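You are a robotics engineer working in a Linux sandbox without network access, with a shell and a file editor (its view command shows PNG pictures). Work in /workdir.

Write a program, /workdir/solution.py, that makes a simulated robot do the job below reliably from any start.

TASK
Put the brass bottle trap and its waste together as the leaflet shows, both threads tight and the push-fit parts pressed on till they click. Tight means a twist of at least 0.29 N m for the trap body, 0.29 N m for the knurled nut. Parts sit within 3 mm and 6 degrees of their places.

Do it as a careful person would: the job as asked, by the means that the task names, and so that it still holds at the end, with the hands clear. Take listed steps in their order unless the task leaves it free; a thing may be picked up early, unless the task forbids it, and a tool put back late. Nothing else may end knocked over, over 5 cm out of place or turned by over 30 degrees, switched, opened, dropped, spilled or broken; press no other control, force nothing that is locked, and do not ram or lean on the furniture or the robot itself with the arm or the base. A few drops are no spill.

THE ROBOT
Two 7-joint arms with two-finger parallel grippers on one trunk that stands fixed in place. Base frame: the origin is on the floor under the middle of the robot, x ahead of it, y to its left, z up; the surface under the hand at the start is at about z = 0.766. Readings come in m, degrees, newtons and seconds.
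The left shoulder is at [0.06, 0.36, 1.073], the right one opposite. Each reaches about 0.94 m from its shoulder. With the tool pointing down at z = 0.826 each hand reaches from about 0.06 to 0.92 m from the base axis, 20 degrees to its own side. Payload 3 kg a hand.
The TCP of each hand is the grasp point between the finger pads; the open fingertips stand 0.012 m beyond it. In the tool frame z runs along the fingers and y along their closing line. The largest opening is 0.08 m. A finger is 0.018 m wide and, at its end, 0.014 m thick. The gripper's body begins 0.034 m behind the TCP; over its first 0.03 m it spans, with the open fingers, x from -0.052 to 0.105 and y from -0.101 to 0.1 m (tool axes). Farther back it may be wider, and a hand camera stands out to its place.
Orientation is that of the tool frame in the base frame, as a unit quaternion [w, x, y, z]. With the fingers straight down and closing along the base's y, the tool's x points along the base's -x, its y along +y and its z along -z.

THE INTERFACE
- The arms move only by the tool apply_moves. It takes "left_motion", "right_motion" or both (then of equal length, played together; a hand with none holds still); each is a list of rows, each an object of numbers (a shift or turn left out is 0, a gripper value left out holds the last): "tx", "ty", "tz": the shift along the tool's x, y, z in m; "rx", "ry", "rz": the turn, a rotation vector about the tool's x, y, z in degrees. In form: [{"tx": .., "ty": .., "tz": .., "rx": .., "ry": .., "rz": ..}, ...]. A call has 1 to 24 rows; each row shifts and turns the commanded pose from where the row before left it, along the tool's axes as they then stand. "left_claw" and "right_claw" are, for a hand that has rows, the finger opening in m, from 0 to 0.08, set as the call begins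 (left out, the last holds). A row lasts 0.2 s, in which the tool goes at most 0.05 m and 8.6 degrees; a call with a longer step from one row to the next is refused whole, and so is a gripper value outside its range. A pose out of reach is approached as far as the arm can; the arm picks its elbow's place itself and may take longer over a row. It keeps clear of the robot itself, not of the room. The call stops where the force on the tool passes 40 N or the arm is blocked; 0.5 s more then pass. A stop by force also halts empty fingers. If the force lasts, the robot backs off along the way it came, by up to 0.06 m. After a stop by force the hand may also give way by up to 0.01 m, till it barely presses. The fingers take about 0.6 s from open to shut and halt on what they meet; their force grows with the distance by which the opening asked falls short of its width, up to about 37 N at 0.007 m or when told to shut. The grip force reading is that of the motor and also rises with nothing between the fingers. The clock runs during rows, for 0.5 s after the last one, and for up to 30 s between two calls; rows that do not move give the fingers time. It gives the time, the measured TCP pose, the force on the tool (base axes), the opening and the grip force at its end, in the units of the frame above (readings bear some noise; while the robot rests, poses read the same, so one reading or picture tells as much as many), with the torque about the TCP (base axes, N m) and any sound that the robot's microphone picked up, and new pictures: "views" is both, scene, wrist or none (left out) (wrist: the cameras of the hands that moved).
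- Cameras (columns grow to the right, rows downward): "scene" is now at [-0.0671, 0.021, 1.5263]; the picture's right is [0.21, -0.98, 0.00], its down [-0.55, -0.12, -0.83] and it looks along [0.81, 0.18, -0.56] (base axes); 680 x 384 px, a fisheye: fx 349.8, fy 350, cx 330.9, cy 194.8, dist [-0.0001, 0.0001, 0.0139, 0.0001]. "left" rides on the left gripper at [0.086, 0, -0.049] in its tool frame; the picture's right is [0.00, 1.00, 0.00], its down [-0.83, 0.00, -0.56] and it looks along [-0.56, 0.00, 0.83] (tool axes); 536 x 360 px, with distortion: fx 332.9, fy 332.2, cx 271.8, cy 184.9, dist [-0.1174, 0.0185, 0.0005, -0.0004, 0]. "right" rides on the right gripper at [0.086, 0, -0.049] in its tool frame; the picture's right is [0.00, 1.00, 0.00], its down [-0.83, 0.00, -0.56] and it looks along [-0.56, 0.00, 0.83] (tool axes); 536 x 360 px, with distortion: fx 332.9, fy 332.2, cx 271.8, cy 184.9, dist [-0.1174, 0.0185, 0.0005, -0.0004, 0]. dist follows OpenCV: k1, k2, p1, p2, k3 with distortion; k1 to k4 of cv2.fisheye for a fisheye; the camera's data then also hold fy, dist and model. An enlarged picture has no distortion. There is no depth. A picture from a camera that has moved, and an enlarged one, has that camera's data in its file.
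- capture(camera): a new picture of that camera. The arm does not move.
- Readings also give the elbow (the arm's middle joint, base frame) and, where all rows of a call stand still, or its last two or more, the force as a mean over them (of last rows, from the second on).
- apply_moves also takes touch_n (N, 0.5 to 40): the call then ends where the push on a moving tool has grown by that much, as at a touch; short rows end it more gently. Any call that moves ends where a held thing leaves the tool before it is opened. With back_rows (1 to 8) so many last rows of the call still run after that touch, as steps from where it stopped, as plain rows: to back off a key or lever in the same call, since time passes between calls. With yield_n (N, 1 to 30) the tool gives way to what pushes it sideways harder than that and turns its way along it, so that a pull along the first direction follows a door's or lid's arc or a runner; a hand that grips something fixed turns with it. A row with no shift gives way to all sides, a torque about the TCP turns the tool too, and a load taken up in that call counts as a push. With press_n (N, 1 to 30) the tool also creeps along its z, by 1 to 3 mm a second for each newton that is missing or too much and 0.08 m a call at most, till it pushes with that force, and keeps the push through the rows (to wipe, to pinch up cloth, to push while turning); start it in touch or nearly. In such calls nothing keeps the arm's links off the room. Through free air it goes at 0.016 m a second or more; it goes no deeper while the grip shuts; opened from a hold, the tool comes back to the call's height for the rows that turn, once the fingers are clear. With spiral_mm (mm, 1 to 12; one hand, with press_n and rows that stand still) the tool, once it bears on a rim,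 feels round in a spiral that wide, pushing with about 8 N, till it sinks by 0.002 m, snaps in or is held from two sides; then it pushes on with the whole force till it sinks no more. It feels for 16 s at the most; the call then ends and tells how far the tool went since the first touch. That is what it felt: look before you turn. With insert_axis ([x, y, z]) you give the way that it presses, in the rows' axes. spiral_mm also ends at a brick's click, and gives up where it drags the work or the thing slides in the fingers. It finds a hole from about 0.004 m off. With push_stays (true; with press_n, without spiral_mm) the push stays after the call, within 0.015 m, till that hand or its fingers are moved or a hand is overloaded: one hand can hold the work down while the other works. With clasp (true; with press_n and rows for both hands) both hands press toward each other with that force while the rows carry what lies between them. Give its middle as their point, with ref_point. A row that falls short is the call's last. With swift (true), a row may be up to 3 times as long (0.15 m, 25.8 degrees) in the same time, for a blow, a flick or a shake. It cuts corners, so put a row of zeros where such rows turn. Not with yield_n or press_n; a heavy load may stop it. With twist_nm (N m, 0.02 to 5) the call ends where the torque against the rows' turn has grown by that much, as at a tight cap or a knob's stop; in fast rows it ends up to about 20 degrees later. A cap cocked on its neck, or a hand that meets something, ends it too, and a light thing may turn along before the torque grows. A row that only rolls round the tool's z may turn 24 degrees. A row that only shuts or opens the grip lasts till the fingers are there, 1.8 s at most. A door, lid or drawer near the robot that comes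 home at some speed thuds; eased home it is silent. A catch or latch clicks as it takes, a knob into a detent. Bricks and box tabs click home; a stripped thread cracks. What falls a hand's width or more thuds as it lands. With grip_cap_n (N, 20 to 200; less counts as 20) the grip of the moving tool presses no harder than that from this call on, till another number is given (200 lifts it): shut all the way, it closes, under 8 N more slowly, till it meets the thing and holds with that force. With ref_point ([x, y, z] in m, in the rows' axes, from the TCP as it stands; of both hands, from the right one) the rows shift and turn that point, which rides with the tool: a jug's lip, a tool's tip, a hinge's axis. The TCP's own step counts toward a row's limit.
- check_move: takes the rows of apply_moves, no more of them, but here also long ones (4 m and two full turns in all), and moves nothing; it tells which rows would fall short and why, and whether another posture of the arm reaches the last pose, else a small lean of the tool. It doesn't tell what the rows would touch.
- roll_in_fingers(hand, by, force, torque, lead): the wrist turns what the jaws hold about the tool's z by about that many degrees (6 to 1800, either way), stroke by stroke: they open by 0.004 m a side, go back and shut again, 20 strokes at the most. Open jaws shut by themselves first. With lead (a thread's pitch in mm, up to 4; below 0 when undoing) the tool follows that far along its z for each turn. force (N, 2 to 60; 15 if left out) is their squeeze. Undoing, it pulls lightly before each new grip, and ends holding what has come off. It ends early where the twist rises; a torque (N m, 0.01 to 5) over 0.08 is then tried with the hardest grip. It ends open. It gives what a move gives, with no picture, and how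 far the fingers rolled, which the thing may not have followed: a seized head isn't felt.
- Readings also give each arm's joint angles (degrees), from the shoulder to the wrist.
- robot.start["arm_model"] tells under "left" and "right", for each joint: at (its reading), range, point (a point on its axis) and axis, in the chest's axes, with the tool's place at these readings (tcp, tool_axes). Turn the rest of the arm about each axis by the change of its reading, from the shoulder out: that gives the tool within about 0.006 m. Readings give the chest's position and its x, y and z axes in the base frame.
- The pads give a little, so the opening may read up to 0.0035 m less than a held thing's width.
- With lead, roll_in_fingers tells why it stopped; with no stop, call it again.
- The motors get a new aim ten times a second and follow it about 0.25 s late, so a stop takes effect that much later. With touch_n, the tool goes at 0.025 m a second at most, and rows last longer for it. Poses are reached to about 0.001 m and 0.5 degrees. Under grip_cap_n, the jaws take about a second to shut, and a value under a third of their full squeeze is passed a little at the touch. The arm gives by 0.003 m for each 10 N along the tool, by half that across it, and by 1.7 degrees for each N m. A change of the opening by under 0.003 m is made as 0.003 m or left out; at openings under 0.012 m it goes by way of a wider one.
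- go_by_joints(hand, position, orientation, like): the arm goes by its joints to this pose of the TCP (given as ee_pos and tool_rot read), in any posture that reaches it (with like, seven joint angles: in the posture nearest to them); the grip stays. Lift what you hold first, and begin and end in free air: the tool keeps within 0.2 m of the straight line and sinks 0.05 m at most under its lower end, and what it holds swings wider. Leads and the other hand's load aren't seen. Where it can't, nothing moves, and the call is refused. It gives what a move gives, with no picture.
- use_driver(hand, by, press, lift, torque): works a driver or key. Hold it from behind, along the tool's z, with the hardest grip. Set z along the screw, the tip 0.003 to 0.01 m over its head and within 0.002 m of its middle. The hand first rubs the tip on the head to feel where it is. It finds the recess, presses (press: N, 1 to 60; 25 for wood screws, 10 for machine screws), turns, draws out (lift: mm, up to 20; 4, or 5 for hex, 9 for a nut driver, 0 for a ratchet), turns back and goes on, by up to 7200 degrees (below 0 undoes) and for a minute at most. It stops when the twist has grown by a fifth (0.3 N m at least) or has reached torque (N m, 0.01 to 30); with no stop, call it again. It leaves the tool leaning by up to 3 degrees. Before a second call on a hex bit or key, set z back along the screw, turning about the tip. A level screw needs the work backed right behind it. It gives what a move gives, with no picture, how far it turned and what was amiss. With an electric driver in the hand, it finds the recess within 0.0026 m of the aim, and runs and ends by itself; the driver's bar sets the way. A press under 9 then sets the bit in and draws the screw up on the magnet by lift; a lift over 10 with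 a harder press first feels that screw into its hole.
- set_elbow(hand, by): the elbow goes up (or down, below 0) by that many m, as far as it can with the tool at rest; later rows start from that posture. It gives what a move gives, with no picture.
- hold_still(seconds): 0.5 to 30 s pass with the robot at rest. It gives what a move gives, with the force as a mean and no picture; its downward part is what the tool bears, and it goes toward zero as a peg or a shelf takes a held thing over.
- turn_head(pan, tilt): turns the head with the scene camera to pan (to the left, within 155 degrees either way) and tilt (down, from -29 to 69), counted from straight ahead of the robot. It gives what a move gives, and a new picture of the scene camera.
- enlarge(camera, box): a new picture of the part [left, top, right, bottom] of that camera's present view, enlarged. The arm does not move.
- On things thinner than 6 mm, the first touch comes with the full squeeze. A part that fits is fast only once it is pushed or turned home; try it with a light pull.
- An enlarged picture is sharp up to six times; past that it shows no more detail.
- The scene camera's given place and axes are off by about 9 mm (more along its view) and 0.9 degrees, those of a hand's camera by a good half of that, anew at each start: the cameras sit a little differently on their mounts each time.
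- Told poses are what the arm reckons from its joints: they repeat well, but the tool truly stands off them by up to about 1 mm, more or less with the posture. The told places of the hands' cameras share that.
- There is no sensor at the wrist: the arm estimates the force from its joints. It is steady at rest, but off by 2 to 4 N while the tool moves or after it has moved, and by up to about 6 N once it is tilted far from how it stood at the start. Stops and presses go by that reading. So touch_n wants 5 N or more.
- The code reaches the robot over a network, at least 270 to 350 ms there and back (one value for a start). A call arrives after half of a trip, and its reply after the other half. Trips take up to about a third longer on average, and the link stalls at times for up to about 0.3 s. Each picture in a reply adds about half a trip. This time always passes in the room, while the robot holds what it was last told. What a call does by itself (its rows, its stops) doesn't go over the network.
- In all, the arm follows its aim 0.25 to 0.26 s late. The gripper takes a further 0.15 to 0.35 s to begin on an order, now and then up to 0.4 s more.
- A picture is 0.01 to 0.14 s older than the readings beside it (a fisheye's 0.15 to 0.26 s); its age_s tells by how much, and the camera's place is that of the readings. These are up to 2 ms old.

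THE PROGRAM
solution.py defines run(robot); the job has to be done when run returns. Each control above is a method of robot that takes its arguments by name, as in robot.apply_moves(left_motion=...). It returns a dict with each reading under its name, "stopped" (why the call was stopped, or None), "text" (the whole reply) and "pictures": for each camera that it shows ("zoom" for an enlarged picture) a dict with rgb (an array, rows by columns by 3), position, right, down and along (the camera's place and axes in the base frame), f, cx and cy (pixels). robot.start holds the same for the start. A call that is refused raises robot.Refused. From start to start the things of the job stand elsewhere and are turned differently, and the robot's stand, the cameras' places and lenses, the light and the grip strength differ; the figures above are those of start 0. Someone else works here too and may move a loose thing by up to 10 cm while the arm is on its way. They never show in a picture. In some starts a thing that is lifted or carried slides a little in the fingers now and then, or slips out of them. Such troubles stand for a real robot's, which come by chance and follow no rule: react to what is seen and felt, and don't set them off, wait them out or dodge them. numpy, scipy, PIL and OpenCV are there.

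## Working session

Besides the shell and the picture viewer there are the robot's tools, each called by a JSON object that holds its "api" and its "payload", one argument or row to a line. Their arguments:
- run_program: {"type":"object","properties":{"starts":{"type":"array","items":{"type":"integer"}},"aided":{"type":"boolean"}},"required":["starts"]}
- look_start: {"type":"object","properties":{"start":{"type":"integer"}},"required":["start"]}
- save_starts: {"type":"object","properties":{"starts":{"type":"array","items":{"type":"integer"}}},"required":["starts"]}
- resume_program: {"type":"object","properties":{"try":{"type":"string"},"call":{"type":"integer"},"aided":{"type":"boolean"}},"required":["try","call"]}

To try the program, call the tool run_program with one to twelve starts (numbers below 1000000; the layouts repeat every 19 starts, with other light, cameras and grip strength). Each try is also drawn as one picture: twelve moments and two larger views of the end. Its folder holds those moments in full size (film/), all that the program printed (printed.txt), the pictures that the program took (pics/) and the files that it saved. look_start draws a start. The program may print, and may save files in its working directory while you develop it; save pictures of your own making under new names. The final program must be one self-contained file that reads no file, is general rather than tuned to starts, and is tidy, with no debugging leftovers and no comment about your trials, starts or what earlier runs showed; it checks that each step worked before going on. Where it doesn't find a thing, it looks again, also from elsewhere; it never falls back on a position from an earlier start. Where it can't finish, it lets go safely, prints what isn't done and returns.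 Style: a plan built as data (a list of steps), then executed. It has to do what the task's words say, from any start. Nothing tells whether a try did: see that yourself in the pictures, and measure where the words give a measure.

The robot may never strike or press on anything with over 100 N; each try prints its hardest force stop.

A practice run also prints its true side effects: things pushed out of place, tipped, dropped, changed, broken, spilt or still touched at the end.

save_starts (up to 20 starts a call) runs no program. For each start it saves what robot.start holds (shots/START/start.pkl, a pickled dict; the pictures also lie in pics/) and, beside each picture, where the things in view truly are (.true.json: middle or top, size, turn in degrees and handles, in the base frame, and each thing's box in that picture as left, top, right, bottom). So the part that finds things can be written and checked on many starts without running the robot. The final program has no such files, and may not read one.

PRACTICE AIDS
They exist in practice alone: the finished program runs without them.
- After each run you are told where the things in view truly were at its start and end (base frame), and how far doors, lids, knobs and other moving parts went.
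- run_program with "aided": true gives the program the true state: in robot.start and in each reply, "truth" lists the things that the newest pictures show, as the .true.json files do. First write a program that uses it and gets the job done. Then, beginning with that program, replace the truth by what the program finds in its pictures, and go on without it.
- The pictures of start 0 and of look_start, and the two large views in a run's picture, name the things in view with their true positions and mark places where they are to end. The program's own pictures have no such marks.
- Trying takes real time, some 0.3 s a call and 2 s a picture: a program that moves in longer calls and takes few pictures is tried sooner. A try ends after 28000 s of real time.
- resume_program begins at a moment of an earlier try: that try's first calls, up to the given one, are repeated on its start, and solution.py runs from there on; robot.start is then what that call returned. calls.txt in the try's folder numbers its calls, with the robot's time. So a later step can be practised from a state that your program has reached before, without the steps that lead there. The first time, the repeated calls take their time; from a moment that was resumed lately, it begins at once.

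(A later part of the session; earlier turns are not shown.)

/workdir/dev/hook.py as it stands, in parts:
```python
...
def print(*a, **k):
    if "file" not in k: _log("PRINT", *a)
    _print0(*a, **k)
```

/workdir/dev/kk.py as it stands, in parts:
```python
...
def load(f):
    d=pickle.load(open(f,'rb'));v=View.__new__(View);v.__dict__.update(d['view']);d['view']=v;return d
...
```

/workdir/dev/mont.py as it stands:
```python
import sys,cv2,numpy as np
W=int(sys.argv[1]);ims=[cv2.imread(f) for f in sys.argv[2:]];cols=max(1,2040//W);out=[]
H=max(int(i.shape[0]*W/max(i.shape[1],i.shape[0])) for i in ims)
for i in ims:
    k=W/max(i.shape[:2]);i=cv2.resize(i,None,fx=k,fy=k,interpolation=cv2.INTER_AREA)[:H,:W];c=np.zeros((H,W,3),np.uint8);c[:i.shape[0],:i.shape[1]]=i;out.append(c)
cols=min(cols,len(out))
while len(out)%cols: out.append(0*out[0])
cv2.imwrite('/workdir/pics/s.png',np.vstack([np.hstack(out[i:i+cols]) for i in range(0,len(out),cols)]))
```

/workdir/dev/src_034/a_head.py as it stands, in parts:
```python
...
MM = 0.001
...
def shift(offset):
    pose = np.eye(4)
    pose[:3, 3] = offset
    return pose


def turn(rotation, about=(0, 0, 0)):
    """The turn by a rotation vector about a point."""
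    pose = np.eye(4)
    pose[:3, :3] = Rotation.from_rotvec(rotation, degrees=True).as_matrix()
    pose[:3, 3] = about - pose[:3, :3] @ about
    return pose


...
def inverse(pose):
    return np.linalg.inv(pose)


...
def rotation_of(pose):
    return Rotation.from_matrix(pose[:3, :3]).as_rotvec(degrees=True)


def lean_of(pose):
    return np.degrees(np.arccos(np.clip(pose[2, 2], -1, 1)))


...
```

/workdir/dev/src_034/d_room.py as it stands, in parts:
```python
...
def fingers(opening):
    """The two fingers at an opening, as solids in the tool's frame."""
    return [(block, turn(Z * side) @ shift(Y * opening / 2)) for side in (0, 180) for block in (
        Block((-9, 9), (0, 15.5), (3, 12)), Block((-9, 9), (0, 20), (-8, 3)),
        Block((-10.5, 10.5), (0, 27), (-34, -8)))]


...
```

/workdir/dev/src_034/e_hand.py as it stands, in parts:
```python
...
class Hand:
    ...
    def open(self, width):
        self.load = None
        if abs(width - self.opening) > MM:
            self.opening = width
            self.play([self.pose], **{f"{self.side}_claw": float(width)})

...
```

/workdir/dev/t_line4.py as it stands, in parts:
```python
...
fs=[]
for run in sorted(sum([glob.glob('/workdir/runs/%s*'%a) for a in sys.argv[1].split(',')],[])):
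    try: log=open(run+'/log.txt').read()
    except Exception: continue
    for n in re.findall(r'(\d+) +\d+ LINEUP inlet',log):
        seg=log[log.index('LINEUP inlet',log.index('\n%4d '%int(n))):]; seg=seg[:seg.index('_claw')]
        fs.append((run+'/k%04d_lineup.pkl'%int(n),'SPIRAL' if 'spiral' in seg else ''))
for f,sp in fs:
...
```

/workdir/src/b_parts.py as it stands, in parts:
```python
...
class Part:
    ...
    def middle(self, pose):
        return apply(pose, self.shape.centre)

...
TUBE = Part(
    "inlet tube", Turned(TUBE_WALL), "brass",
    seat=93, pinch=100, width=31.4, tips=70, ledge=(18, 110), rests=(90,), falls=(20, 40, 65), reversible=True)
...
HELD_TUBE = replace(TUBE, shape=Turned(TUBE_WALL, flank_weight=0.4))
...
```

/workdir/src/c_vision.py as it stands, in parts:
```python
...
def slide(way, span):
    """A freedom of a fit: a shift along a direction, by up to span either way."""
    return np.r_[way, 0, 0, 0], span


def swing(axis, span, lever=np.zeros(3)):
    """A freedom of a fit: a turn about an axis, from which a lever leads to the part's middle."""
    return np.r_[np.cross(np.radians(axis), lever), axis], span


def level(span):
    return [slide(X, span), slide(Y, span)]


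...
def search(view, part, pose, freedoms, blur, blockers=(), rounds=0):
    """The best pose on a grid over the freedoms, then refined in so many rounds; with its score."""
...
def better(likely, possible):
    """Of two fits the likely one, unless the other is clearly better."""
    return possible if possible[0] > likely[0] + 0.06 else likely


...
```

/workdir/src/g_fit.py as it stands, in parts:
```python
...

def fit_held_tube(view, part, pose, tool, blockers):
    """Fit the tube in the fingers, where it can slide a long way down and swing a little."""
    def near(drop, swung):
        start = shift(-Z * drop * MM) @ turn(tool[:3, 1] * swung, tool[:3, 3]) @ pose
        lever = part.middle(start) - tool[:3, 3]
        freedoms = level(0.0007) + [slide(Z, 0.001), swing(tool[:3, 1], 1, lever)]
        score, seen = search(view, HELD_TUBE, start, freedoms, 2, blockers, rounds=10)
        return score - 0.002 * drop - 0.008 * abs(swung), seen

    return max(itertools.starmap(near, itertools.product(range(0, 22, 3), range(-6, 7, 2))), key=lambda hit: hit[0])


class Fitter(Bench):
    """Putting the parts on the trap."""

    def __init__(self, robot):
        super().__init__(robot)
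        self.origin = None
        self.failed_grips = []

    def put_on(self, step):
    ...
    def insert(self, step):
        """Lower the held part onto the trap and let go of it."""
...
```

```bash
cd /workdir; cat dev/kk.py | head -40; grep -n "def better" -A8 src/c_vision.py; grep -n "def search" -A32 src/c_vision.py; grep -n "def fit(" -A14 src/c_vision.py; grep -n "HELD_TUBE\|flank_weight" src/*.py; grep -n "^TUBE" -A6 src/b_parts.py; ls runs | tail -30
```

```text
"""load kept views with the current source"""
import sys,pickle,glob,numpy as np,cv2,types
src=''.join(open(f).read() for f in sorted(glob.glob('/workdir/src/[a-i]_*.py')))
S=types.ModuleType('S');sys.modules['S']=S;exec(compile(src,'S','exec'),S.__dict__)
globals().update({k:v for k,v in S.__dict__.items() if not k.startswith('__')})
np.set_printoptions(precision=2,suppress=True,linewidth=200)
PARTS={p.name:p for p in [BOTTLE]+LOOSE_PARTS}
NAMES={"bottle":"trap bottle","flange":"waste flange","dome":"waste dome"}
def load(f):
    d=pickle.load(open(f,'rb'));v=View.__new__(View);v.__dict__.update(d['view']);d['view']=v;return d
def truth(d,part):
    for t in d['truth'] or []:
        if t['name']==NAMES.get(part.name,part.name): return t
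def draw(view,items,k=3,crop=None):
    im=cv2.resize(view.rgb,None,fx=k,fy=k,interpolation=cv2.INTER_CUBIC);us=[]
    for (part,T,bl),c in zip(items,[(255,0,255),(0,255,0),(0,255,255)]*3):
        u=view.project(outline(view,part,T,bl,4)[0]);us.append(u)
        for p in u: cv2.circle(im,(int((k*p[0]+(k-1)/2)*8),int((k*p[1]+(k-1)/2)*8)),8,c,-1,cv2.LINE_AA,shift=3)
    if crop is not None:
        lo=np.maximum(us[0].min(0)*k-crop,0).astype(int);hi=(us[0].max(0)*k+crop).astype(int);im=im[lo[1]:hi[1],lo[0]:hi[0]]
    return im
def show(ims,W=1000):
    for i,im in enumerate(ims): cv2.imwrite('/tmp/_m%d.png'%i,im[...,::-1])
    import subprocess;subprocess.run(['python3','/workdir/dev/mont.py',str(W)]+['/tmp/_m%d.png'%i for i in range(len(ims))])
184:def better(likely, possible):
185-    """Of two fits the likely one, unless the other is clearly better."""
186-    return possible if possible[0] > likely[0] + 0.06 else likely
187-
188-
189-def evidence(view, part, score, pose, blockers=()):
190-    """How much speaks for a fit: one that accounts for more edges counts for more."""
191-    return (score - 0.25) * len(outline(view, part, pose, blockers, 6)[0])
192-
138:def search(view, part, pose, freedoms, blur, blockers=(), rounds=0):
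139-    """The best pose on a grid over the freedoms, then refined in so many rounds; with its score."""
140-    points, normals = outline(view, part, pose, blockers, 3 + 1.5 * blur)
141-    if len(points) < 25:
142-        return 0.0, pose
143-    twists = np.array([twist for twist, _ in freedoms])
144-    middle = part.middle(pose)
145-    speeds = twists[:, None, :3] + np.cross(np.radians(twists[:, None, 3:]), points - middle)
146-    pixels = view.project(points)
147-    slopes = (view.project(points + 1e-5 * speeds) - pixels) / 1e-5
148-    steps = 0.9 * blur / np.sqrt(((slopes * normals).sum(axis=2) ** 2).mean(axis=1) + 1e-6)
149-    counts = [int(span / step + 0.5) for (_, span), step in zip(freedoms, steps)]
150-    grid = np.stack(np.meshgrid(*[np.arange(-n, n + 1) for n in counts]), -1).reshape(-1, len(counts))
151-    around = np.array(list(itertools.product((0, -1, 1), repeat=len(counts))))
152-    limits = np.array([span for _, span in freedoms]) + 2 * steps
153-    flat = slopes.reshape(len(counts), -1).astype(np.float32)
154-    best = np.zeros(len(counts))
155-    for _ in range(rounds + 1):
156-        trials = np.clip(best + grid * steps, -limits, limits)
157-        moved = (trials.astype(np.float32) @ flat).reshape(len(trials), -1, 2) + pixels.astype(np.float32)
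158-        scores = view.agreement(moved, normals, blur) - 0.015 * ((trials / limits) ** 2).sum(axis=1)
159-        if not grid[scores.argmax()].any() or grid is not around:
160-            steps = steps / 2
161-        best, grid = trials[scores.argmax()], around
162-    twist = best @ twists
163-    return float(scores.max()), shift(twist[:3]) @ turn(twist[3:], middle) @ pose
164-
165-
166-def scale_of(view, part, point):
167-    """Half the size of the part at a point, in pixels."""
168-    return view.f * part.shape.reach / np.linalg.norm(point - view.eye)
169-
170-
176:def fit(view, part, pose, freedoms, blockers=()):
177-    """Fit the part's outline to the picture, from coarse to fine. Gives the score and the pose."""
178-    for blur in blurs_for(view, part, part.middle(pose)):
179-        _, pose = search(view, part, pose, freedoms, blur, blockers, rounds=6)
180-        freedoms = [(twist, span / 6) for twist, span in freedoms]
181-    return search(view, part, pose, freedoms, 1.2, blockers, rounds=10)
182-
183-
184-def better(likely, possible):
185-    """Of two fits the likely one, unless the other is clearly better."""
186-    return possible if possible[0] > likely[0] + 0.06 else likely
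187-
188-
189-def evidence(view, part, score, pose, blockers=()):
190-    """How much speaks for a fit: one that accounts for more edges counts for more."""
src/b_parts.py:12:    def __init__(self, section, lines=(), flank_weight=2):
src/b_parts.py:23:        self.section, self.flank_weight = points * MM, flank_weight
src/b_parts.py:64:                heights = np.arange(low + step / 2, high, step / self.flank_weight)[:, None]
src/b_parts.py:172:HELD_TUBE = replace(TUBE, shape=Turned(TUBE_WALL, flank_weight=0.4))
src/g_fit.py:64:        score, seen = search(view, HELD_TUBE, start, freedoms, 2, blockers, rounds=10)
167:TUBE_WALL = (14.2, 0, 0), (15.7, 0, 0), (15.7, 110, 0), (14.2, 110, 0)
168:TUBE = Part(
169-    "inlet tube", Turned(TUBE_WALL), "brass",
170-    seat=93, pinch=100, width=31.4, tips=70, ledge=(18, 110), rests=(90,), falls=(20, 40, 65), reversible=True)
171-# Only its ends tell how the tube hangs in the fingers, so there they count for more than its flanks.
172-HELD_TUBE = replace(TUBE, shape=Turned(TUBE_WALL, flank_weight=0.4))
173-WASHER = Part(
174-    "blue washer", ring(16.3, 20.1, 6.8, 0.8), "blue",
029_start220
030_start217
031_start221
031_start222
031_start223
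031_start224
031_start225
031_start226
031_start227
031_start228
032_start300
032_start301
032_start302
032_start303
032_start304
032_start307
032_start308
032_start309
033_start305
033_start310
034_start229
034_start230
034_start231
034_start232
034_start233
034_start234
034_start235
034_start236
034_start237
034_start238
```

```bash
cd /workdir; cat src/c_vision.py | sed -n 1,200p
```

```text
# ---------------------------------------------------------------- seeing

BINS = 12
# A colour is a range of blue over red (1 for grey) and a range of brightness (1 for the median).
COLOURS = {"brass": ((0, 0.5), (0, 9)), "blue": ((1.5, 99), (0, 9)),
           "white": ((0.8, 1.25), (1.1, 9)), "dark": ((0.7, 1.5), (0, 0.7))}
# On the trap the parts mirror and shade each other.
COLOURS_ON_TRAP = {"brass": ((0, 0.8), (0, 9)), "blue": ((1.5, 99), (0, 9)),
                   "white": ((0.8, 1.25), (0.7, 9)), "dark": ((0.65, 1.5), (0, 0.65))}


class View:
    """An enlarged picture, with the pose of its camera and that camera's blue over red for grey."""

    def __init__(self, picture, correction, grey):
        self.rgb = picture["rgb"]
        self.grey = grey
        self.told = camera_pose(picture)
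        self.camera = self.told @ correction
        self.f = picture["f"]
        self.centre = np.array([picture["cx"], picture["cy"]])
        self.size = np.array(self.rgb.shape[1::-1])
        self.maps = {}

    @property
    def eye(self):
        return self.camera[:3, 3]

    def project(self, points):
        local = apply(inverse(self.camera), points)
        return self.centre + self.f * local[..., :2] / np.maximum(local[..., 2:], MM)

    def shows(self, points):
        pixels = self.project(points)
        return ((pixels > 2) & (pixels < self.size - 3)).all(axis=-1)

    def coloured(self, colour, table=COLOURS):
        """The mask of the pixels of a colour."""
        image = cv2.GaussianBlur(self.rgb.astype(np.float32) + 3, (0, 0), 1)
        tint, light = image[..., 2] / image[..., 0] / self.grey, image[..., 0] / np.median(image[..., 0])
        (cold, warm), (dim, bright) = table[colour]
        return ((tint > cold) & (tint < warm) & (light > dim) & (light < bright)).astype(np.uint8)

    def share(self, mask, points):
        """The share of the points (along the last axis but one) that fall on the mask."""
        pixels = np.clip(np.round(self.project(points)), 0, self.size - 1).astype(int)
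        return (mask[pixels[..., 1], pixels[..., 0]] * self.shows(points)).sum(axis=-1) / max(1, points.shape[-2])

    def blank(self, mask, solids):
        """Clear the mask where the solids stand."""
        for shape, pose in solids:
            pixels = self.project(apply(pose, shape.skin(shape.reach / 8)))
            cv2.fillConvexPoly(mask, cv2.convexHull(np.clip(pixels, -2e4, 2e4).astype(np.int32)), 0)

    def edge_maps(self, blur):
        """For each edge direction, how clearly each pixel shows such an edge; stacked."""
        if blur not in self.maps:
            image = cv2.GaussianBlur(np.log(self.rgb.astype(np.float32) + 25), (0, 0), blur)
            gx, gy = cv2.Sobel(image, -1, 1, 0) / 8, cv2.Sobel(image, -1, 0, 1) / 8
            xx, xy, yy = (gx * gx).sum(2), (gx * gy).sum(2), (gy * gy).sum(2)
            energy = xx + yy + 1e-9
            weight = 255 * np.sqrt(energy) / (np.sqrt(energy) + 0.024 / blur ** 0.8)
            angles = np.arange(BINS) * np.pi / BINS
            self.maps[blur] = np.vstack([
                cv2.convertScaleAbs(weight * cv2.pow((c * c * xx + 2 * c * s * xy + s * s * yy) / energy, 6))
                for c, s in np.c_[np.cos(angles), np.sin(angles)].astype(np.float32)])
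        return self.maps[blur]

    def agreement(self, pixels, normals, blur):
        """How well each of several outlines (rows of pixels) lies on edges, from 0 to 1."""
        layer = np.round(np.arctan2(normals[:, 1], normals[:, 0]) * BINS / np.pi) % BINS
        height = len(self.rgb)
        rows = np.clip(pixels[..., 1], 0, height - 1) + (layer * height).astype(np.float32)
        return np.concatenate([
            cv2.remap(self.edge_maps(blur), np.ascontiguousarray(pixels[i:i + 30000, :, 0]),
                      rows[i:i + 30000], cv2.INTER_LINEAR).mean(axis=1) / 255
            for i in range(0, len(rows), 30000)])


def camera_pose(picture):
    pose = shift(picture["position"])
    axes = np.array([picture["right"], picture["down"], picture["along"]]).T
    pose[:3, :3] = Rotation.from_matrix(axes).as_matrix()
    return pose


def unhidden(view, points, solids):
    """Which of the points none of the solids hides from the camera."""
    seen = np.ones(len(points), bool)
    for shape, pose in solids:
        local = apply(inverse(pose), points)
        ways = unit(apply(inverse(pose), view.eye) - local)
        nearest = ((shape.centre - local) * ways).sum(axis=1)
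        chord = shape.reach ** 2 + nearest ** 2 - ((shape.centre - local) ** 2).sum(axis=1)
        for offset in (0, 1.2 * MM, 0.6 * MM, 1.8 * MM):
            rays = seen & (chord > 0)
            first = np.maximum(nearest[rays] - np.sqrt(chord[rays]), 0.5 * MM) + offset
            steps = (first + np.arange(0, 2 * shape.reach, 2.4 * MM)[:, None]).astype(np.float32)
            probes = local[rays].T.astype(np.float32)[:, None] + steps * ways[rays].T.astype(np.float32)[:, None]
            seen[rays] = ~shape.holds(np.moveaxis(probes, 0, -1)).any(axis=0)
    return seen


def outline(view, part, pose, blockers, gap):
    """The part's visible edge points, about gap pixels apart, and their normals in the picture."""
    step = gap * np.linalg.norm(part.middle(pose) - view.eye) / view.f
    points, tangents = [], []
    for shape, place in part.solids(pose):
        local, ways = shape.edges(apply(inverse(place), view.eye), step)
        points.append(apply(place, local))
        tangents.append(ways @ place[:3, :3].T)
    points, tangents = np.vstack(points), np.vstack(tangents)
    seen = view.shows(points)
    seen[seen] = unhidden(view, points[seen], part.solids(pose) + list(blockers))
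    points, tangents = points[seen], tangents[seen]
    ways = view.project(points + 1e-4 * tangents) - view.project(points)
    return points, unit(ways[:, ::-1] * [-1, 1] + 1e-9)


def slide(way, span):
    """A freedom of a fit: a shift along a direction, by up to span either way."""
    return np.r_[way, 0, 0, 0], span


def swing(axis, span, lever=np.zeros(3)):
    """A freedom of a fit: a turn about an axis, from which a lever leads to the part's middle."""
    return np.r_[np.cross(np.radians(axis), lever), axis], span


def level(span):
    return [slide(X, span), slide(Y, span)]


def leaning(pose, span):
    return [swing(pose[:3, 0], span), swing(pose[:3, 1], span)]


def search(view, part, pose, freedoms, blur, blockers=(), rounds=0):
    """The best pose on a grid over the freedoms, then refined in so many rounds; with its score."""
    points, normals = outline(view, part, pose, blockers, 3 + 1.5 * blur)
    if len(points) < 25:
        return 0.0, pose
    twists = np.array([twist for twist, _ in freedoms])
    middle = part.middle(pose)
    speeds = twists[:, None, :3] + np.cross(np.radians(twists[:, None, 3:]), points - middle)
    pixels = view.project(points)
    slopes = (view.project(points + 1e-5 * speeds) - pixels) / 1e-5
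    steps = 0.9 * blur / np.sqrt(((slopes * normals).sum(axis=2) ** 2).mean(axis=1) + 1e-6)
    counts = [int(span / step + 0.5) for (_, span), step in zip(freedoms, steps)]
    grid = np.stack(np.meshgrid(*[np.arange(-n, n + 1) for n in counts]), -1).reshape(-1, len(counts))
    around = np.array(list(itertools.product((0, -1, 1), repeat=len(counts))))
    limits = np.array([span for _, span in freedoms]) + 2 * steps
    flat = slopes.reshape(len(counts), -1).astype(np.float32)
    best = np.zeros(len(counts))
    for _ in range(rounds + 1):
        trials = np.clip(best + grid * steps, -limits, limits)
        moved = (trials.astype(np.float32) @ flat).reshape(len(trials), -1, 2) + pixels.astype(np.float32)
        scores = view.agreement(moved, normals, blur) - 0.015 * ((trials / limits) ** 2).sum(axis=1)
        if not grid[scores.argmax()].any() or grid is not around:
            steps = steps / 2
        best, grid = trials[scores.argmax()], around
    twist = best @ twists
    return float(scores.max()), shift(twist[:3]) @ turn(twist[3:], middle) @ pose


def scale_of(view, part, point):
    """Half the size of the part at a point, in pixels."""
    return view.f * part.shape.reach / np.linalg.norm(point - view.eye)


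def blurs_for(view, part, point):
    scale = scale_of(view, part, point)
    return (4, 2) if scale > 80 else (2,) if scale > 40 else (1.2,)


def fit(view, part, pose, freedoms, blockers=()):
    """Fit the part's outline to the picture, from coarse to fine. Gives the score and the pose."""
    for blur in blurs_for(view, part, part.middle(pose)):
        _, pose = search(view, part, pose, freedoms, blur, blockers, rounds=6)
        freedoms = [(twist, span / 6) for twist, span in freedoms]
    return search(view, part, pose, freedoms, 1.2, blockers, rounds=10)


def better(likely, possible):
    """Of two fits the likely one, unless the other is clearly better."""
    return possible if possible[0] > likely[0] + 0.06 else likely


def evidence(view, part, score, pose, blockers=()):
    """How much speaks for a fit: one that accounts for more edges counts for more."""
    return (score - 0.25) * len(outline(view, part, pose, blockers, 6)[0])


def coverage(view, part, poses, mask, blockers):
    """For each pose, the share of the part's surface in sight that falls on the mask."""
    skin = part.shape.skin(0.003)
    skin = skin[::len(skin) // (50 if len(poses) > 1 else 500) + 1]
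    points = np.vstack([apply(pose, skin) for pose in poses])
    seen = view.shows(points) & unhidden(view, points, blockers + (part.solids(poses[0]) if len(poses) == 1 else []))
    on = view.share(mask, points[:, None]) * seen
```

```bash
cd /workdir; cat > dev/t_line5.py <<'E'
from kk import *
import sys,time,re
cv2.setNumThreads(1)
fs=[]
for run in sorted(sum([glob.glob('/workdir/runs/%s*'%a) for a in sys.argv[1].split(',')],[])):
    try: log=open(run+'/log.txt').read()
    except Exception: continue
    for n in re.findall(r'(\d+) +\d+ LINEUP inlet',log):
        seg=log[log.index('LINEUP inlet',log.index('\n%4d '%int(n))):]; seg=seg[:seg.index('_claw')]
        fs.append((run+'/k%04d_lineup.pkl'%int(n),'SP' if 'spiral' in seg else ''))
for f,sp in fs:
    d=load(f); part=TUBE;view=d['view'];st=d['state'];af=d['after'];tool=af['tool'];pose=tool@st['load'][1]
    blockers=[(a,tool@p) for a,p in fingers(af['width'])]; t0=time.time()
    def near(drop, swung, lv=0.0007,zz=0.001,blur=2):
        start = shift(-Z * drop * MM) @ turn(tool[:3, 1] * swung, tool[:3, 3]) @ pose
        lever = part.middle(start) - tool[:3, 3]
        freedoms = level(lv) + ([slide(Z, zz)] if zz else []) + [swing(tool[:3, 1], 1, lever)]
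        return search(view, HELD_TUBE, start, freedoms, blur, blockers, rounds=10)
    F=lambda h:'%.2f[%4.1f %4.1f %5.1f]%.0f'%(h[0],*tuple((h[1]-pose)[:3,3]*1e3),np.linalg.norm(rotation_of(h[1]@inverse(pose))))
    t=near(0,0,zz=0)
    lever = part.middle(pose) - tool[:3, 3]
    t2=search(view, HELD_TUBE, pose, level(0.0007)+[swing(tool[:3,a],0.75,lever) for a in (0,1)], 1.2, blockers, rounds=10)
    al=[(dr,sw,near(dr,sw)) for dr in range(0,25,3) for sw in range(-6,7,2)]
    a=max([x for x in al if x[0]<6],key=lambda x:x[2][0]-0.008*abs(x[1]))[2]
    b=max([x for x in al if x[0]>=6],key=lambda x:x[2][0]-0.008*abs(x[1])-0.002*x[0])[2]
    print(f[14:-11].replace('_start',':')[:7],'l%2.0f'%(180-lean_of(tool)),'T',F(t),'T2',F(t2),'A',F(a),'B',F(b),'was',F((0,tool@af['load'][1]))[4:],sp,flush=True)
E
cd dev; (python3 t_line5.py 034 > /tmp/l5a.txt & python3 t_line5.py 031,029,026 > /tmp/l5b.txt; wait); cat /tmp/l5a.txt /tmp/l5b.txt
```

```text
034:229 l15 T 0.49[-0.4 -1.8   0.0]1 T2 0.51[-0.1 -1.1   0.0]1 A 0.53[ 0.4 -2.1  -1.7]0 B 0.35[ 0.4 -5.3  -5.3]1 was [-0.0  0.0   0.1]4 
034:230 l90 T 0.78[ 3.6 -2.8   0.1]3 T2 0.58[-13.2  7.8   0.6]8 A 0.85[-5.8  2.3  -2.7]4 B 0.81[ 0.3 -1.5  -3.8]0 was [ 3.0 -3.3  -5.3]2 
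034:231 l15 T 0.64[ 0.1 -1.4   0.0]0 T2 0.66[ 0.6 -1.0   0.0]0 A 0.64[ 0.3 -0.9   0.7]0 B 0.39[-2.5 -6.5  -8.8]3 was [ 0.3 -0.3   0.0]1 
034:232 l15 T 0.59[-0.0 -1.8  -0.0]0 T2 0.59[ 0.5 -1.3   0.0]0 A 0.62[-0.4 -3.1  -2.1]0 B 0.57[-0.4 -3.4  -3.4]1 was [-0.2 -1.5   0.0]1 
034:233 l15 T 0.62[ 0.1 -0.7   0.0]0 T2 0.62[ 0.0 -0.5   0.0]0 A 0.65[ 0.9 -2.1  -2.0]1 B 0.64[ 1.8 -3.9  -5.0]2 was [-0.1  0.3   0.0]1 SP
034:234 l15 T 0.61[ 0.5 -1.8   0.0]1 T2 0.62[ 0.3 -1.8   0.0]1 A 0.68[ 1.4 -2.9  -3.0]1 B 0.50[-8.6 14.2  -4.4]10 was [ 0.2 -1.1   0.0]0 
034:235 l15 T 0.63[-0.5 -1.4   0.0]0 T2 0.66[-0.2 -1.1   0.0]0 A 0.64[-0.2 -0.8   1.1]0 B 0.42[-2.4 -5.3  -6.0]2 was [-0.6 -0.7   0.0]1 
034:236 l15 T 0.58[-0.7 -0.8   0.0]1 T2 0.58[-2.1 -0.9   0.0]1 A 0.60[-0.3 -2.2  -2.1]0 B 0.58[-0.2 -2.8  -3.8]1 was [-2.1 -0.5   0.0]2 
034:237 l15 T 0.63[ 0.3  0.3   0.0]1 T2 0.59[-0.3  0.5   0.0]1 A 0.73[ 0.4 -1.2  -1.8]1 B 0.41[ 1.6 -5.7  -9.0]2 was [ 0.4 -1.1  -2.2]3 
034:238 l15 T 0.44[ 0.4 -7.2   0.1]3 T2 0.46[ 0.4 -3.0   0.0]1 A 0.50[ 0.7  5.1  -4.2]3 B 0.70[ 0.6 -5.2 -21.5]1 was [ 1.4 -10.3 -22.9]2 
026:206 l15 T 0.70[-0.2  0.7   0.0]0 T2 0.71[-0.6  1.2   0.0]1 A 0.72[ 0.4 -0.3  -2.0]0 B 0.41[ 1.0 -1.3  -4.1]1 was [-0.7  1.4   0.0]2 
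026:207 l15 T 0.70[ 0.0 -1.3   0.0]0 T2 0.72[-0.3 -1.3  -0.0]0 A 0.72[ 0.4 -1.9  -0.8]0 B 0.42[ 3.1 -5.8  -7.7]2 was [-0.4 -0.4   0.1]3 
026:208 l15 T 0.69[-0.6 -1.1   0.0]1 T2 0.73[-0.9 -1.4   0.0]0 A 0.71[ 2.4 -4.1  -5.5]2 B 0.70[ 3.1 -5.4  -7.3]3 was [-1.0 -0.8   0.0]2 
026:209 l15 T 0.68[-0.6 -0.1   0.0]0 T2 0.64[-0.9  0.1   0.0]1 A 0.72[ 0.7 -1.5  -3.4]1 B 0.48[ 0.2 -1.3  -4.2]2 was [-1.1  0.6   0.0]2 
026:210 l15 T 0.63[ 0.5 -1.0   0.0]0 T2 0.62[ 0.2 -0.7   0.0]0 A 0.66[ 1.4 -4.1  -4.9]1 B 0.66[ 1.5 -3.9  -4.7]1 was [ 0.6 -0.3   0.0]2 
026:211 l68 T 0.82[-0.4  0.9   0.0]0 T2 0.79[-0.2 -1.6   0.0]2 A 0.85[-0.5  1.2 -30.5]0 B 0.85[-0.6  1.6 -42.4]1 was [-0.5 -2.5   0.1]4 SP
026:212 l15 T 0.54[ 0.9  0.6   0.0]0 T2 0.58[-0.0  1.1   0.0]1 A 0.56[ 1.2  0.3  -1.1]0 B 0.33[ 2.6 -3.2  -7.6]1 was [ 3.5 -7.0   0.1]4 SP
029:213 l15 T 0.60[ 0.3 -1.4   0.0]2 T2 0.62[-0.2 -1.2   0.0]2 A 0.68[ 1.4 -1.4  -2.1]1 B 0.43[ 3.6 -5.3  -8.9]3 was [ 0.7 -2.0  -3.4]4 
029:214 l15 T 0.63[ 0.9  0.6  -0.0]0 T2 0.65[ 0.7  1.2   0.0]0 A 0.68[ 1.1  0.5  -0.9]1 B 0.37[ 3.1 -2.2  -6.6]1 was [ 3.3 -3.2   0.0]1 SP
029:215 l15 T 0.67[ 1.2 -1.2  -0.0]0 T2 0.71[ 1.2 -0.4   0.0]1 A 0.68[ 1.4 -1.7  -0.4]1 B 0.68[ 1.9 -2.2  -1.4]1 was [ 1.1  0.3   0.0]1 
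029:216 l15 T 0.59[-0.1 -1.0   0.0]1 T2 0.61[-0.0 -0.7   0.0]0 A 0.64[ 0.5 -2.7  -2.6]0 B 0.40[ 1.6 -4.4  -5.1]1 was [-0.9 -0.1   0.1]4 
029:217 l15 T 0.67[-0.3 -0.6   0.0]1 T2 0.66[-0.5 -0.2  -0.0]0 A 0.67[ 0.4 -1.9  -2.0]0 B 0.40[ 2.0 -3.9  -5.2]2 was [-0.6  0.1   0.1]2 
029:218 l15 T 0.71[-0.4 -1.4  -0.0]0 T2 0.72[-0.9 -1.0  -0.0]0 A 0.72[-1.2 -0.5   1.5]0 B 0.47[ 1.9 -3.5  -4.6]2 was [-0.9 -0.5   0.0]1 
029:219 l15 T 0.59[ 1.9  0.9   0.0]0 T2 0.57[ 0.9  1.4   0.0]0 A 0.59[ 2.2  1.0  -0.3]0 B 0.35[ 3.2 -3.6  -8.8]2 was [ 4.1 -4.7   0.0]2 SP
029:220 l15 T 0.67[-0.2 -1.1  -0.0]0 T2 0.66[-0.2 -0.4   0.0]0 A 0.68[ 0.6 -1.9  -1.4]0 B 0.67[ 0.6 -1.9  -1.7]0 was [-0.5 -0.2   0.0]1 
031:221 l15 T 0.54[-0.9 -1.8   0.0]1 T2 0.58[-0.7 -1.7   0.0]1 A 0.55[-0.1 -4.5  -3.1]3 B 0.56[-0.5 -10.2 -12.4]3 was [-1.0 -0.5   0.1]4 SP
031:222 l15 T 0.62[ 1.6  0.7   0.0]1 T2 0.64[ 1.4  0.9   0.0]0 A 0.63[ 1.2  0.1  -1.3]2 B 0.38[ 0.1 -3.2  -6.5]1 was [-2.4 -6.7   0.1]4 SP
031:223 l15 T 0.58[-1.3  0.8   0.0]1 T2 0.57[-1.4  0.6   0.0]1 A 0.60[-1.4  0.1  -1.6]1 B 0.35[-1.9 -5.0  -8.8]2 was [-3.8 -8.0   0.1]4 SP
031:224 l15 T 0.63[-0.7 -0.2   0.0]1 T2 0.62[-0.8 -0.0   0.0]1 A 0.64[-0.2 -1.5  -2.1]0 B 0.66[ 0.1 -2.0  -3.1]0 was [ 2.5 -6.1   0.1]3 SP
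031:225 l15 T 0.57[ 1.2  0.2   0.0]1 T2 0.56[ 1.4  0.3   0.0]0 A 0.60[ 1.2 -3.3  -5.4]0 B 0.39[ 1.0 -2.8  -5.0]1 was [ 0.6 -8.5   0.0]2 SP
031:226 l15 T 0.62[-0.8 -0.9   0.0]1 T2 0.67[-0.7 -0.9   0.0]0 A 0.65[-0.8 -1.2   0.1]0 B 0.43[ 2.9 15.3  -7.4]9 was [-0.4 -0.4   0.0]2 
031:227 l15 T 0.59[ 1.1 -1.4   0.0]1 T2 0.63[ 0.5 -1.2   0.0]1 A 0.63[ 1.3 -2.2  -1.7]0 B 0.40[ 3.8 -5.9  -8.9]3 was [ 4.5 -7.9   0.1]4 SP
031:227 l11 T 0.75[-2.3  1.4  -0.1]2 T2 0.71[-2.6  1.5  -0.1]3 A 0.76[-2.5  1.5   0.3]2 B 0.42[ 0.3 -1.1  -7.4]1 was [-3.0  2.2  -0.1]3 
```

```bash
cd /workdir; cat > /tmp/e8.py <<'E'
import sys; sys.path.insert(0,'/workdir/dev')
f='/workdir/src/g_fit.py'; s=open(f).read()
a=s.index('def fit_held_tube'); b=s.index('class Fitter')
s=s[:a]+'''def fit_held_tube(view, part, pose, tool, blockers):
    """Fit the tube in the fingers: about as it was taken, unless it has clearly slid down or swung."""
    def near(start, extra, blur):
        freedoms = level(0.0007) + [swing(tool[:3, 1], 0.8, part.middle(start) - tool[:3, 3]), extra]
        score, seen = search(view, HELD_TUBE, start, freedoms, blur, blockers, rounds=10)
        moved = (seen - pose)[:3, 3] / MM
        return score - 0.012 * np.hypot(*moved[:2]) - 0.004 * abs(moved[2]), seen

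    as_taken = near(pose, swing(tool[:3, 0], 0.8, part.middle(pose) - tool[:3, 3]), 1.2)
    slid = [near(shift(-Z * drop * MM) @ turn(tool[:3, 1] * swung, tool[:3, 3]) @ pose, slide(Z, 0.001), 2)
            for drop, swung in itertools.product(range(0, 22, 3), range(-6, 7, 2))]
    return better(as_taken, max(slid, key=lambda hit: hit[0]))


'''+s[b:]
open(f,'w').write(s)
E
python3 /tmp/e8.py; cd dev; (python3 t_line4.py 034 > /tmp/l5a.txt & python3 t_line4.py 031,029,026 > /tmp/l5b.txt; wait); cat /tmp/l5a.txt /tmp/l5b.txt
```

```text
034:229/k0154 l15 0.50 [ -0.1  -1.1   0.0] 0.7d was [ -0.0   0.0   0.1]  1.0s
034:230/k0139 l90 0.83 [ -0.5  -0.8  -2.4] 0.1d was [  3.0  -3.3  -5.3]  0.9s
034:231/k0147 l15 0.65 [  0.6  -1.0   0.0] 0.3d was [  0.3  -0.3   0.0]  1.0s
034:232/k0145 l15 0.58 [  0.5  -1.3   0.0] 0.2d was [ -0.2  -1.5   0.0]  0.9s
034:233/k0128 l15 0.61 [  0.0  -0.5   0.0] 0.2d was [ -0.1   0.3   0.0] SPIRAL 1.1s
034:234/k0133 l15 0.59 [  0.3  -1.8   0.0] 1.0d was [  0.2  -1.1   0.0]  1.0s
034:235/k0135 l15 0.65 [ -0.2  -1.1   0.0] 0.1d was [ -0.6  -0.7   0.0]  1.0s
034:236/k0142 l15 0.55 [ -2.1  -0.9   0.0] 1.0d was [ -2.1  -0.5   0.0]  0.9s
034:237/k0130 l15 0.71 [  0.3  -1.3  -1.9] 1.2d was [  0.4  -1.1  -2.2]  1.0s
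034:238/k0140 l15 0.55 [  0.6  -5.2 -21.5] 1.1d was [  1.4 -10.3 -22.9]  0.9s
026:206/k0126 l15 0.69 [ -0.6   1.2   0.0] 0.8d was [ -0.7   1.4   0.0]  0.9s
026:207/k0141 l15 0.70 [ -0.3  -1.3  -0.0] 0.2d was [ -0.4  -0.4   0.1]  0.9s
026:208/k0134 l15 0.71 [ -0.9  -1.4   0.0] 0.5d was [ -1.0  -0.8   0.0]  0.9s
026:209/k0130 l15 0.63 [ -0.9   0.1   0.0] 0.9d was [ -1.1   0.6   0.0]  1.0s
026:210/k0136 l15 0.62 [  0.2  -0.7   0.0] 0.3d was [  0.6  -0.3   0.0]  1.3s
026:211/k0123 l68 0.77 [ -0.2  -1.6   0.0] 1.8d was [ -0.5  -2.5   0.1] SPIRAL 0.8s
026:212/k0127 l15 0.57 [ -0.0   1.1   0.0] 0.8d was [  3.5  -7.0   0.1] SPIRAL 1.0s
029:213/k0151 l15 0.60 [ -0.2  -1.2   0.0] 1.8d was [  0.7  -2.0  -3.4]  1.1s
029:214/k0133 l15 0.63 [  0.7   1.2   0.0] 0.3d was [  3.3  -3.2   0.0] SPIRAL 1.1s
029:215/k0121 l15 0.70 [  1.2  -0.4   0.0] 1.0d was [  1.1   0.3   0.0]  0.9s
029:216/k0127 l15 0.60 [ -0.0  -0.7   0.0] 0.3d was [ -0.9  -0.1   0.1]  1.0s
029:217/k0122 l15 0.65 [ -0.5  -0.2  -0.0] 0.5d was [ -0.6   0.1   0.1]  0.9s
029:218/k0137 l15 0.71 [ -0.9  -1.0  -0.0] 0.3d was [ -0.9  -0.5   0.0]  0.9s
029:219/k0126 l15 0.55 [  0.9   1.4   0.0] 0.4d was [  4.1  -4.7   0.0] SPIRAL 1.0s
029:220/k0149 l15 0.66 [ -0.2  -0.4   0.0] 0.4d was [ -0.5  -0.2   0.0]  0.8s
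031:221/k0220 l15 0.56 [ -0.7  -1.7   0.0] 0.6d was [ -1.0  -0.5   0.1] SPIRAL 0.9s
031:222/k0158 l15 0.62 [  1.4   0.9   0.0] 0.5d was [ -2.4  -6.7   0.1] SPIRAL 0.8s
031:223/k0131 l15 0.55 [ -1.4   0.6   0.0] 0.8d was [ -3.8  -8.0   0.1] SPIRAL 1.0s
031:224/k0141 l15 0.61 [ -0.8  -0.0   0.0] 1.0d was [  2.5  -6.1   0.1] SPIRAL 1.0s
031:225/k0136 l15 0.54 [  1.4   0.3   0.0] 0.4d was [  0.6  -8.5   0.0] SPIRAL 0.9s
031:226/k0135 l15 0.65 [ -0.7  -0.9   0.0] 0.3d was [ -0.4  -0.4   0.0]  0.9s
031:227/k0140 l15 0.62 [  0.5  -1.2   0.0] 1.2d was [  4.5  -7.9   0.1] SPIRAL 0.9s
031:227/k0150 l11 0.73 [ -2.5   1.6   0.2] 2.1d was [ -3.0   2.2  -0.1]  0.9s
```

```bash
cd /workdir; cat src/b_parts.py | sed -n 95,200p; cat src/i_plan.py; cat dev/sm.sh; cat src/build.sh
```

```text
        for axis, way in enumerate((X, Y)):
            along = np.arange(0, self.high[axis] - self.low[axis], step)[:, None]
            points += [self.high - along * way, np.r_[self.low[:2], self.high[2]] + along * way]
            tangents += [np.ones_like(along) * way] * 2
        return np.vstack(points), np.vstack(tangents)


@dataclass(eq=False)
class Part:
    """A part of the kit. Its frame has the origin in its foot and z along its axis. Sizes in mm."""
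    name: str
    shape: Turned
    colour: str
    seat: float = 0         # height of its foot over the board in the finished trap
    pinch: float = 0        # height at which the fingers take it
    width: float = 0        # its width there
    tips: float = 0         # height under which the fingertips may not reach
    wall: float = 0         # for a soft ring, which is taken by its wall: the wall's radius
    ledge: tuple = (0, 0)   # to press it down: the fingers' opening and the height they bear on
    pedestal: float = 0     # height of the pedestal it is laid out on
    rests: tuple = ()       # leans at which it can come to rest other than upright
    falls: tuple = ()       # further leans at which it may come to lie after a fall
    hooks: tuple = ()       # for a ring: leans at which it may hook on the trap's rim
    reversible: bool = False
    extras: tuple = ()      # pieces that are not round about its axis, each a shape and a pose

    def solids(self, pose):
        return [(self.shape, pose)] + [(shape, pose @ place) for shape, place in self.extras]

    def middle(self, pose):
        return apply(pose, self.shape.centre)

    def resting(self, lean, heading):
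        """Its pose when it lies on the plane z = 0 with its middle over the origin."""
        pose = turn(Z * heading) @ turn(Y * lean) @ shift(-self.shape.centre)
        return shift(-Z * self.lowest(pose)) @ pose

    def rim(self):
        """The inner and the outer radius of its wall at the top."""
        radii = self.shape.section[self.shape.section[:, 1] > self.shape.height - 3.5 * MM, 0]
        return radii.min(), radii.max()

    def core(self):
        """Points on a circle through the middle of that wall."""
        return circle(1, np.pi / 18) * np.mean(self.rim()) + Z * (self.shape.height - 3 * MM)

    def lowest(self, pose):
        return pose[2, 3] + (self.shape.section @ [-np.hypot(*pose[:2, 2]), pose[2, 2]]).min()

    def highest(self, pose):
        return pose[2, 3] + (self.shape.section @ [np.hypot(*pose[:2, 2]), pose[2, 2]]).max()


def ring(inner, outer, height, mouth=0.9):
    return Turned([(inner, 0, mouth), (outer, 0), (outer, height), (inner, height)])


RING = dict(pedestal=8, falls=(14, 26, 50, 80), hooks=(12, 24, 36, 50, 65, 80))
STAND = Block((-55, 55), (-55, 55), (0, 9.8))
BOTTLE = Part(
    "bottle", Turned([(0, 9.8), (32.6, 9.8, 0), (32.6, 26.5), (26.7, 26.5), (26.7, 66.2), (21, 66.2),
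                      (21, 72.5), (21.7, 72.5, 0), (21.7, 83), (18.8, 83, 1), (18.8, 26, 0), (0, 26)],
                     lines=[(26.7, 61.8), (18.8, 65.4)]),
    "brass", extras=[(STAND, np.eye(4))])
BLACK_SEAL = Part(
    "black seal", ring(22.3, 26.7, 5), "dark",
    seat=66, pinch=4, width=4.9, tips=2.8, wall=23.6, ledge=(45.4, 5), **RING)
BODY = Part(
    "trap body", Turned([(22.3, 0), (26.7, 0), (26.7, 52), (20.4, 52), (20.4, 66), (16.2, 66, 1.3),
                         (16.2, 12, 0), (22.3, 12)], lines=[(26.7, 13), (26.7, 48.5)]),
    "brass", seat=71, pinch=61, width=40.8, tips=54.5, ledge=(28, 66), falls=(15,),
    extras=[(ring(13, 15.5, 36, 0.5), shift([0.0215, 0, 0.0315]) @ turn(Y * 90))])
TUBE_WALL = (14.2, 0, 0), (15.7, 0, 0), (15.7, 110, 0), (14.2, 110, 0)
TUBE = Part(
    "inlet tube", Turned(TUBE_WALL), "brass",
    seat=93, pinch=100, width=31.4, tips=70, ledge=(18, 110), rests=(90,), falls=(20, 40, 65), reversible=True)
# Only its ends tell how the tube hangs in the fingers, so there they count for more than its flanks.
HELD_TUBE = replace(TUBE, shape=Turned(TUBE_WALL, flank_weight=0.4))
WASHER = Part(
    "blue washer", ring(16.3, 20.1, 6.8, 0.8), "blue",
    seat=137, pinch=4, width=39.4, tips=0.8, ledge=(33.4, 7), **RING)
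NUT = Part(
    "knurled nut", Turned([(20.9, 0), (24.7, 0), (24.7, 19), (16.3, 19, 0.9), (16.3, 16, 0),
                           (20.9, 16)]),
    "brass", seat=128, pinch=11, width=49.4, tips=3.5, ledge=(36, 19), rests=(90,), falls=(22, 158, 180))
WASTE = Part(
    "waste body", Turned([(16.2, 0), (19.3, 0), (19.3, 40), (28.7, 40), (28.7, 44), (19.6, 44),
                          (19.6, 50), (16.7, 50, 0.7), (16.7, 38), (9.7, 38), (9.7, 16, 0), (16.2, 16)],
                         lines=[(19.3, 16), (19.3, 18.5)]),
    "brass", seat=187, pinch=42, width=57.4, tips=28, ledge=(24, 50), rests=(77,), falls=(15, 180))
WHITE_SEAL = Part(
    "white seal", ring(20.1, 28.7, 6), "white",
    seat=231, pinch=5, width=8.9, tips=2.8, wall=23.6, ledge=(42, 6), **RING)
FLANGE = Part(
    "flange", Turned([(13.7, 0), (16.4, 0), (16.4, 12), (28.7, 12), (28.7, 18, 1), (13.7, 18, 1)]),
    "brass", seat=225, pinch=15, width=57.4, tips=6, ledge=(28, 18), rests=(44,), falls=(15, 30, 158, 180))
CATCHER = Part(
    "hair catcher", Turned([(0, 0), (13.2, 0), (13.2, 14), (11.5, 14, 0), (11.5, 2), (6, 2), (6, 36),
                            (0, 36)]),
    "dark", seat=225, pinch=31, width=12, tips=21, ledge=(0, 36), rests=(108,))
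DOME = Part(
    "dome", Turned([(6.4, 0), (10.4, 0), (10.4, 10), (27.2, 10), (27.2, 14.5, 0), (0, 17), (0, 10),
                    (6.4, 10)]),
    "brass", seat=251, pinch=12, width=53.8, tips=3, ledge=(0, 17), rests=(31,), falls=(15, 54, 158, 180))


# ---------------------------------------------------------------- the plan

@dataclass
class Prepare:
    words: str
    action: str

    def do(self, plumber):
        getattr(plumber, self.action)()


@dataclass
class PutOn:
    """Put a part on the trap. The heights are those of its foot over the board, in mm."""
    part: Part
    onto: Part
    mouth: float            # where it first meets the trap if it is off the axis
    release: float          # how far it is carried down
    rest: float             # where it comes to rest
    click: bool = False
    heading: float = None
    lean: float = 4.5       # the most it may lean there, until the next part presses it flat

    @property
    def words(self):
        return f"put the {self.part.name} on the {self.onto.name}" + " till it clicks" * self.click

    def do(self, plumber):
        plumber.put_on(self)


@dataclass
class Screw:
    """Screw a part tight, gripped so many mm over its foot, with one of the tilts and strokes."""
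    part: Part
    onto: Part
    grip: float
    tilts: tuple
    strokes: tuple
    squeeze: float = 200
    heading: float = None

    @property
    def words(self):
        return f"screw the {self.part.name} tight"

    def do(self, plumber):
        plumber.screw_tight(self)


PLAN = [
    Prepare("find the bottle", "find_kit"),
    Prepare("measure the bottle's place", "measure_kit"),
    Prepare("find the parts", "find_parts"),
    PutOn(BLACK_SEAL, BOTTLE, mouth=83, release=81.5, rest=66),
    PutOn(BODY, BOTTLE, mouth=83, release=77, rest=77, heading=-82),
    Screw(BODY, BOTTLE, grip=67, tilts=(0,), strokes=(180, 140, 100), heading=-90),
    PutOn(TUBE, BODY, mouth=137, release=93, rest=93),
    PutOn(WASHER, TUBE, mouth=203, release=166, rest=137, lean=14),
    PutOn(NUT, TUBE, mouth=187, release=164, rest=134),
    Screw(NUT, BODY, grip=13, tilts=(-62, -72, -82), strokes=(100, 80, 60), squeeze=30),
    PutOn(WASTE, TUBE, mouth=203, release=187, rest=187, click=True),
    PutOn(WHITE_SEAL, WASTE, mouth=237, release=235.5, rest=231),
    PutOn(FLANGE, WASTE, mouth=237, release=234.5, rest=225, click=True),
    PutOn(CATCHER, FLANGE, mouth=243, release=225, rest=225),
    PutOn(DOME, CATCHER, mouth=261, release=251, rest=251, click=True),
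    Prepare("take the hands clear", "park_both"),
]
LOOSE_PARTS = [step.part for step in PLAN if isinstance(step, PutOn)]
TRIES = 12


def attempt(plumber, step):
    """Do a step, again if need be. Tells whether it worked."""
    for _ in range(TRIES):
        try:
            step.do(plumber)
            return True
        except Exception as trouble:
            print(f"Trying to {step.words}: {trouble}")
        try:
            plumber.recover()
        except Exception as trouble:
            print(f"Putting it back: {trouble}")
    return False


def run(robot):
    plumber = Plumber(robot)
    for index, step in enumerate(PLAN):
        if not attempt(plumber, step):
            attempt(plumber, PLAN[-1])
            print("Not done:", "; ".join(step.words for step in PLAN[index:-1] or [step]))
            return
    print("The trap is put together.")
#!/bin/bash
# sm.sh RUN [from to] : one-line summary of events per step
awk -v a=${2:-0} -v b=${3:-9999} '$1>=a && $1<=b' /workdir/runs/$1/log.txt | python3 -c "
import sys,re
for l in sys.stdin:
    n=l.split()[0] if l.strip() else ''
    if '=====' in l: m=re.search(r'(\d+) ===== (\d+) (.*) cpu (\d+)',l);print('\n[%s t%s c%s] %s:'%(n,m[1],m[4],' '.join(m[3].split()[2:4])),end=' ')
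    elif 'EXAMINE' in l: s=re.findall(r' (\d\.\d\d)',l.split('mid')[0].split('None')[0]);print('E'+max(s,default='')[1:]+('!None' if 'None' in l else ''),end=' ')
    elif 'LINEUP' in l: m=re.search(r'change \[([^\]]*)\].*\] \[([^\]]*)\] mid',l);d=max(abs(float(x)) for x in m[1].split());r=max(abs(float(x)) for x in m[2].split());s=re.findall(r' (\d\.\d\d)',l.split('in-hand')[0]);print('LU%s(%.1f,%.0fd)'%(max(s)[1:],d,r),end=' ')
    elif 'LOCATE' in l: m=re.search(r' (-?\d\.\d\d) kit.*moved \[([^\]]*)\]',l);print('L%s(%.1f)'%(m[1][1:],max(abs(float(x)) for x in m[2].split())),end=' ')
    elif 'INSPECT' in l: m=re.search(r'lean ([\d.]+).*height ([\d.]+)',l);s=re.findall(r' (\d\.\d\d)',l.split('mid')[0].split('None')[0]);print('I%s'%max(s,default='')[1:]+('(l%s,h%s)'%(m[1],m[2]) if m else '!None'),end=' ')
    elif 'TWIST' in l: m=re.search(r'TWIST (\S+) turned (\d+)',l);print('T%s@%s'%(m[1],m[2]),end=' ')
    elif 'PRESSED' in l: print('PRESS',l.split()[-1],end=' ')
    elif 'PRINT' in l: print('<<%s %s>>'%(n,l.split('PRINT')[1].strip().split(': ')[-1][:70]),end=' ')
    elif 'REFUSED' in l: print('<<%s %s>>'%(n,l.split('REFUSED')[1][:90].strip()),end=' ')
    elif 'SURVEY' in l and 'None' in l: print('nosurvey:'+l.split('SURVEY')[1].split('None')[0].strip(),end=' ')
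    elif 'Error' in l: print(l.strip(),end=' ')
    elif 'END' in l: print(l.strip())
    if re.search(r'^ *\d+ +\d+ +(apply|go_by)',l):
        if 'spiral' in l: print('SPIRAL',end=' ')
        for h in re.findall(r'heard: ([^\x27]*)',l): print('('+h+')',end=' ')
        if 'leant' in l or 'blocked' in l: print('!!%s CONTACT'%n,end=' ')
"
#!/bin/bash
# build.sh [dev files...] -> /workdir/solution.py
cd /workdir; cat src/[a-i]_*.py > solution.py
for f in "$@"; do echo >> solution.py; cat dev/$f >> solution.py; done
python3 -m py_compile solution.py && wc -l solution.py
```

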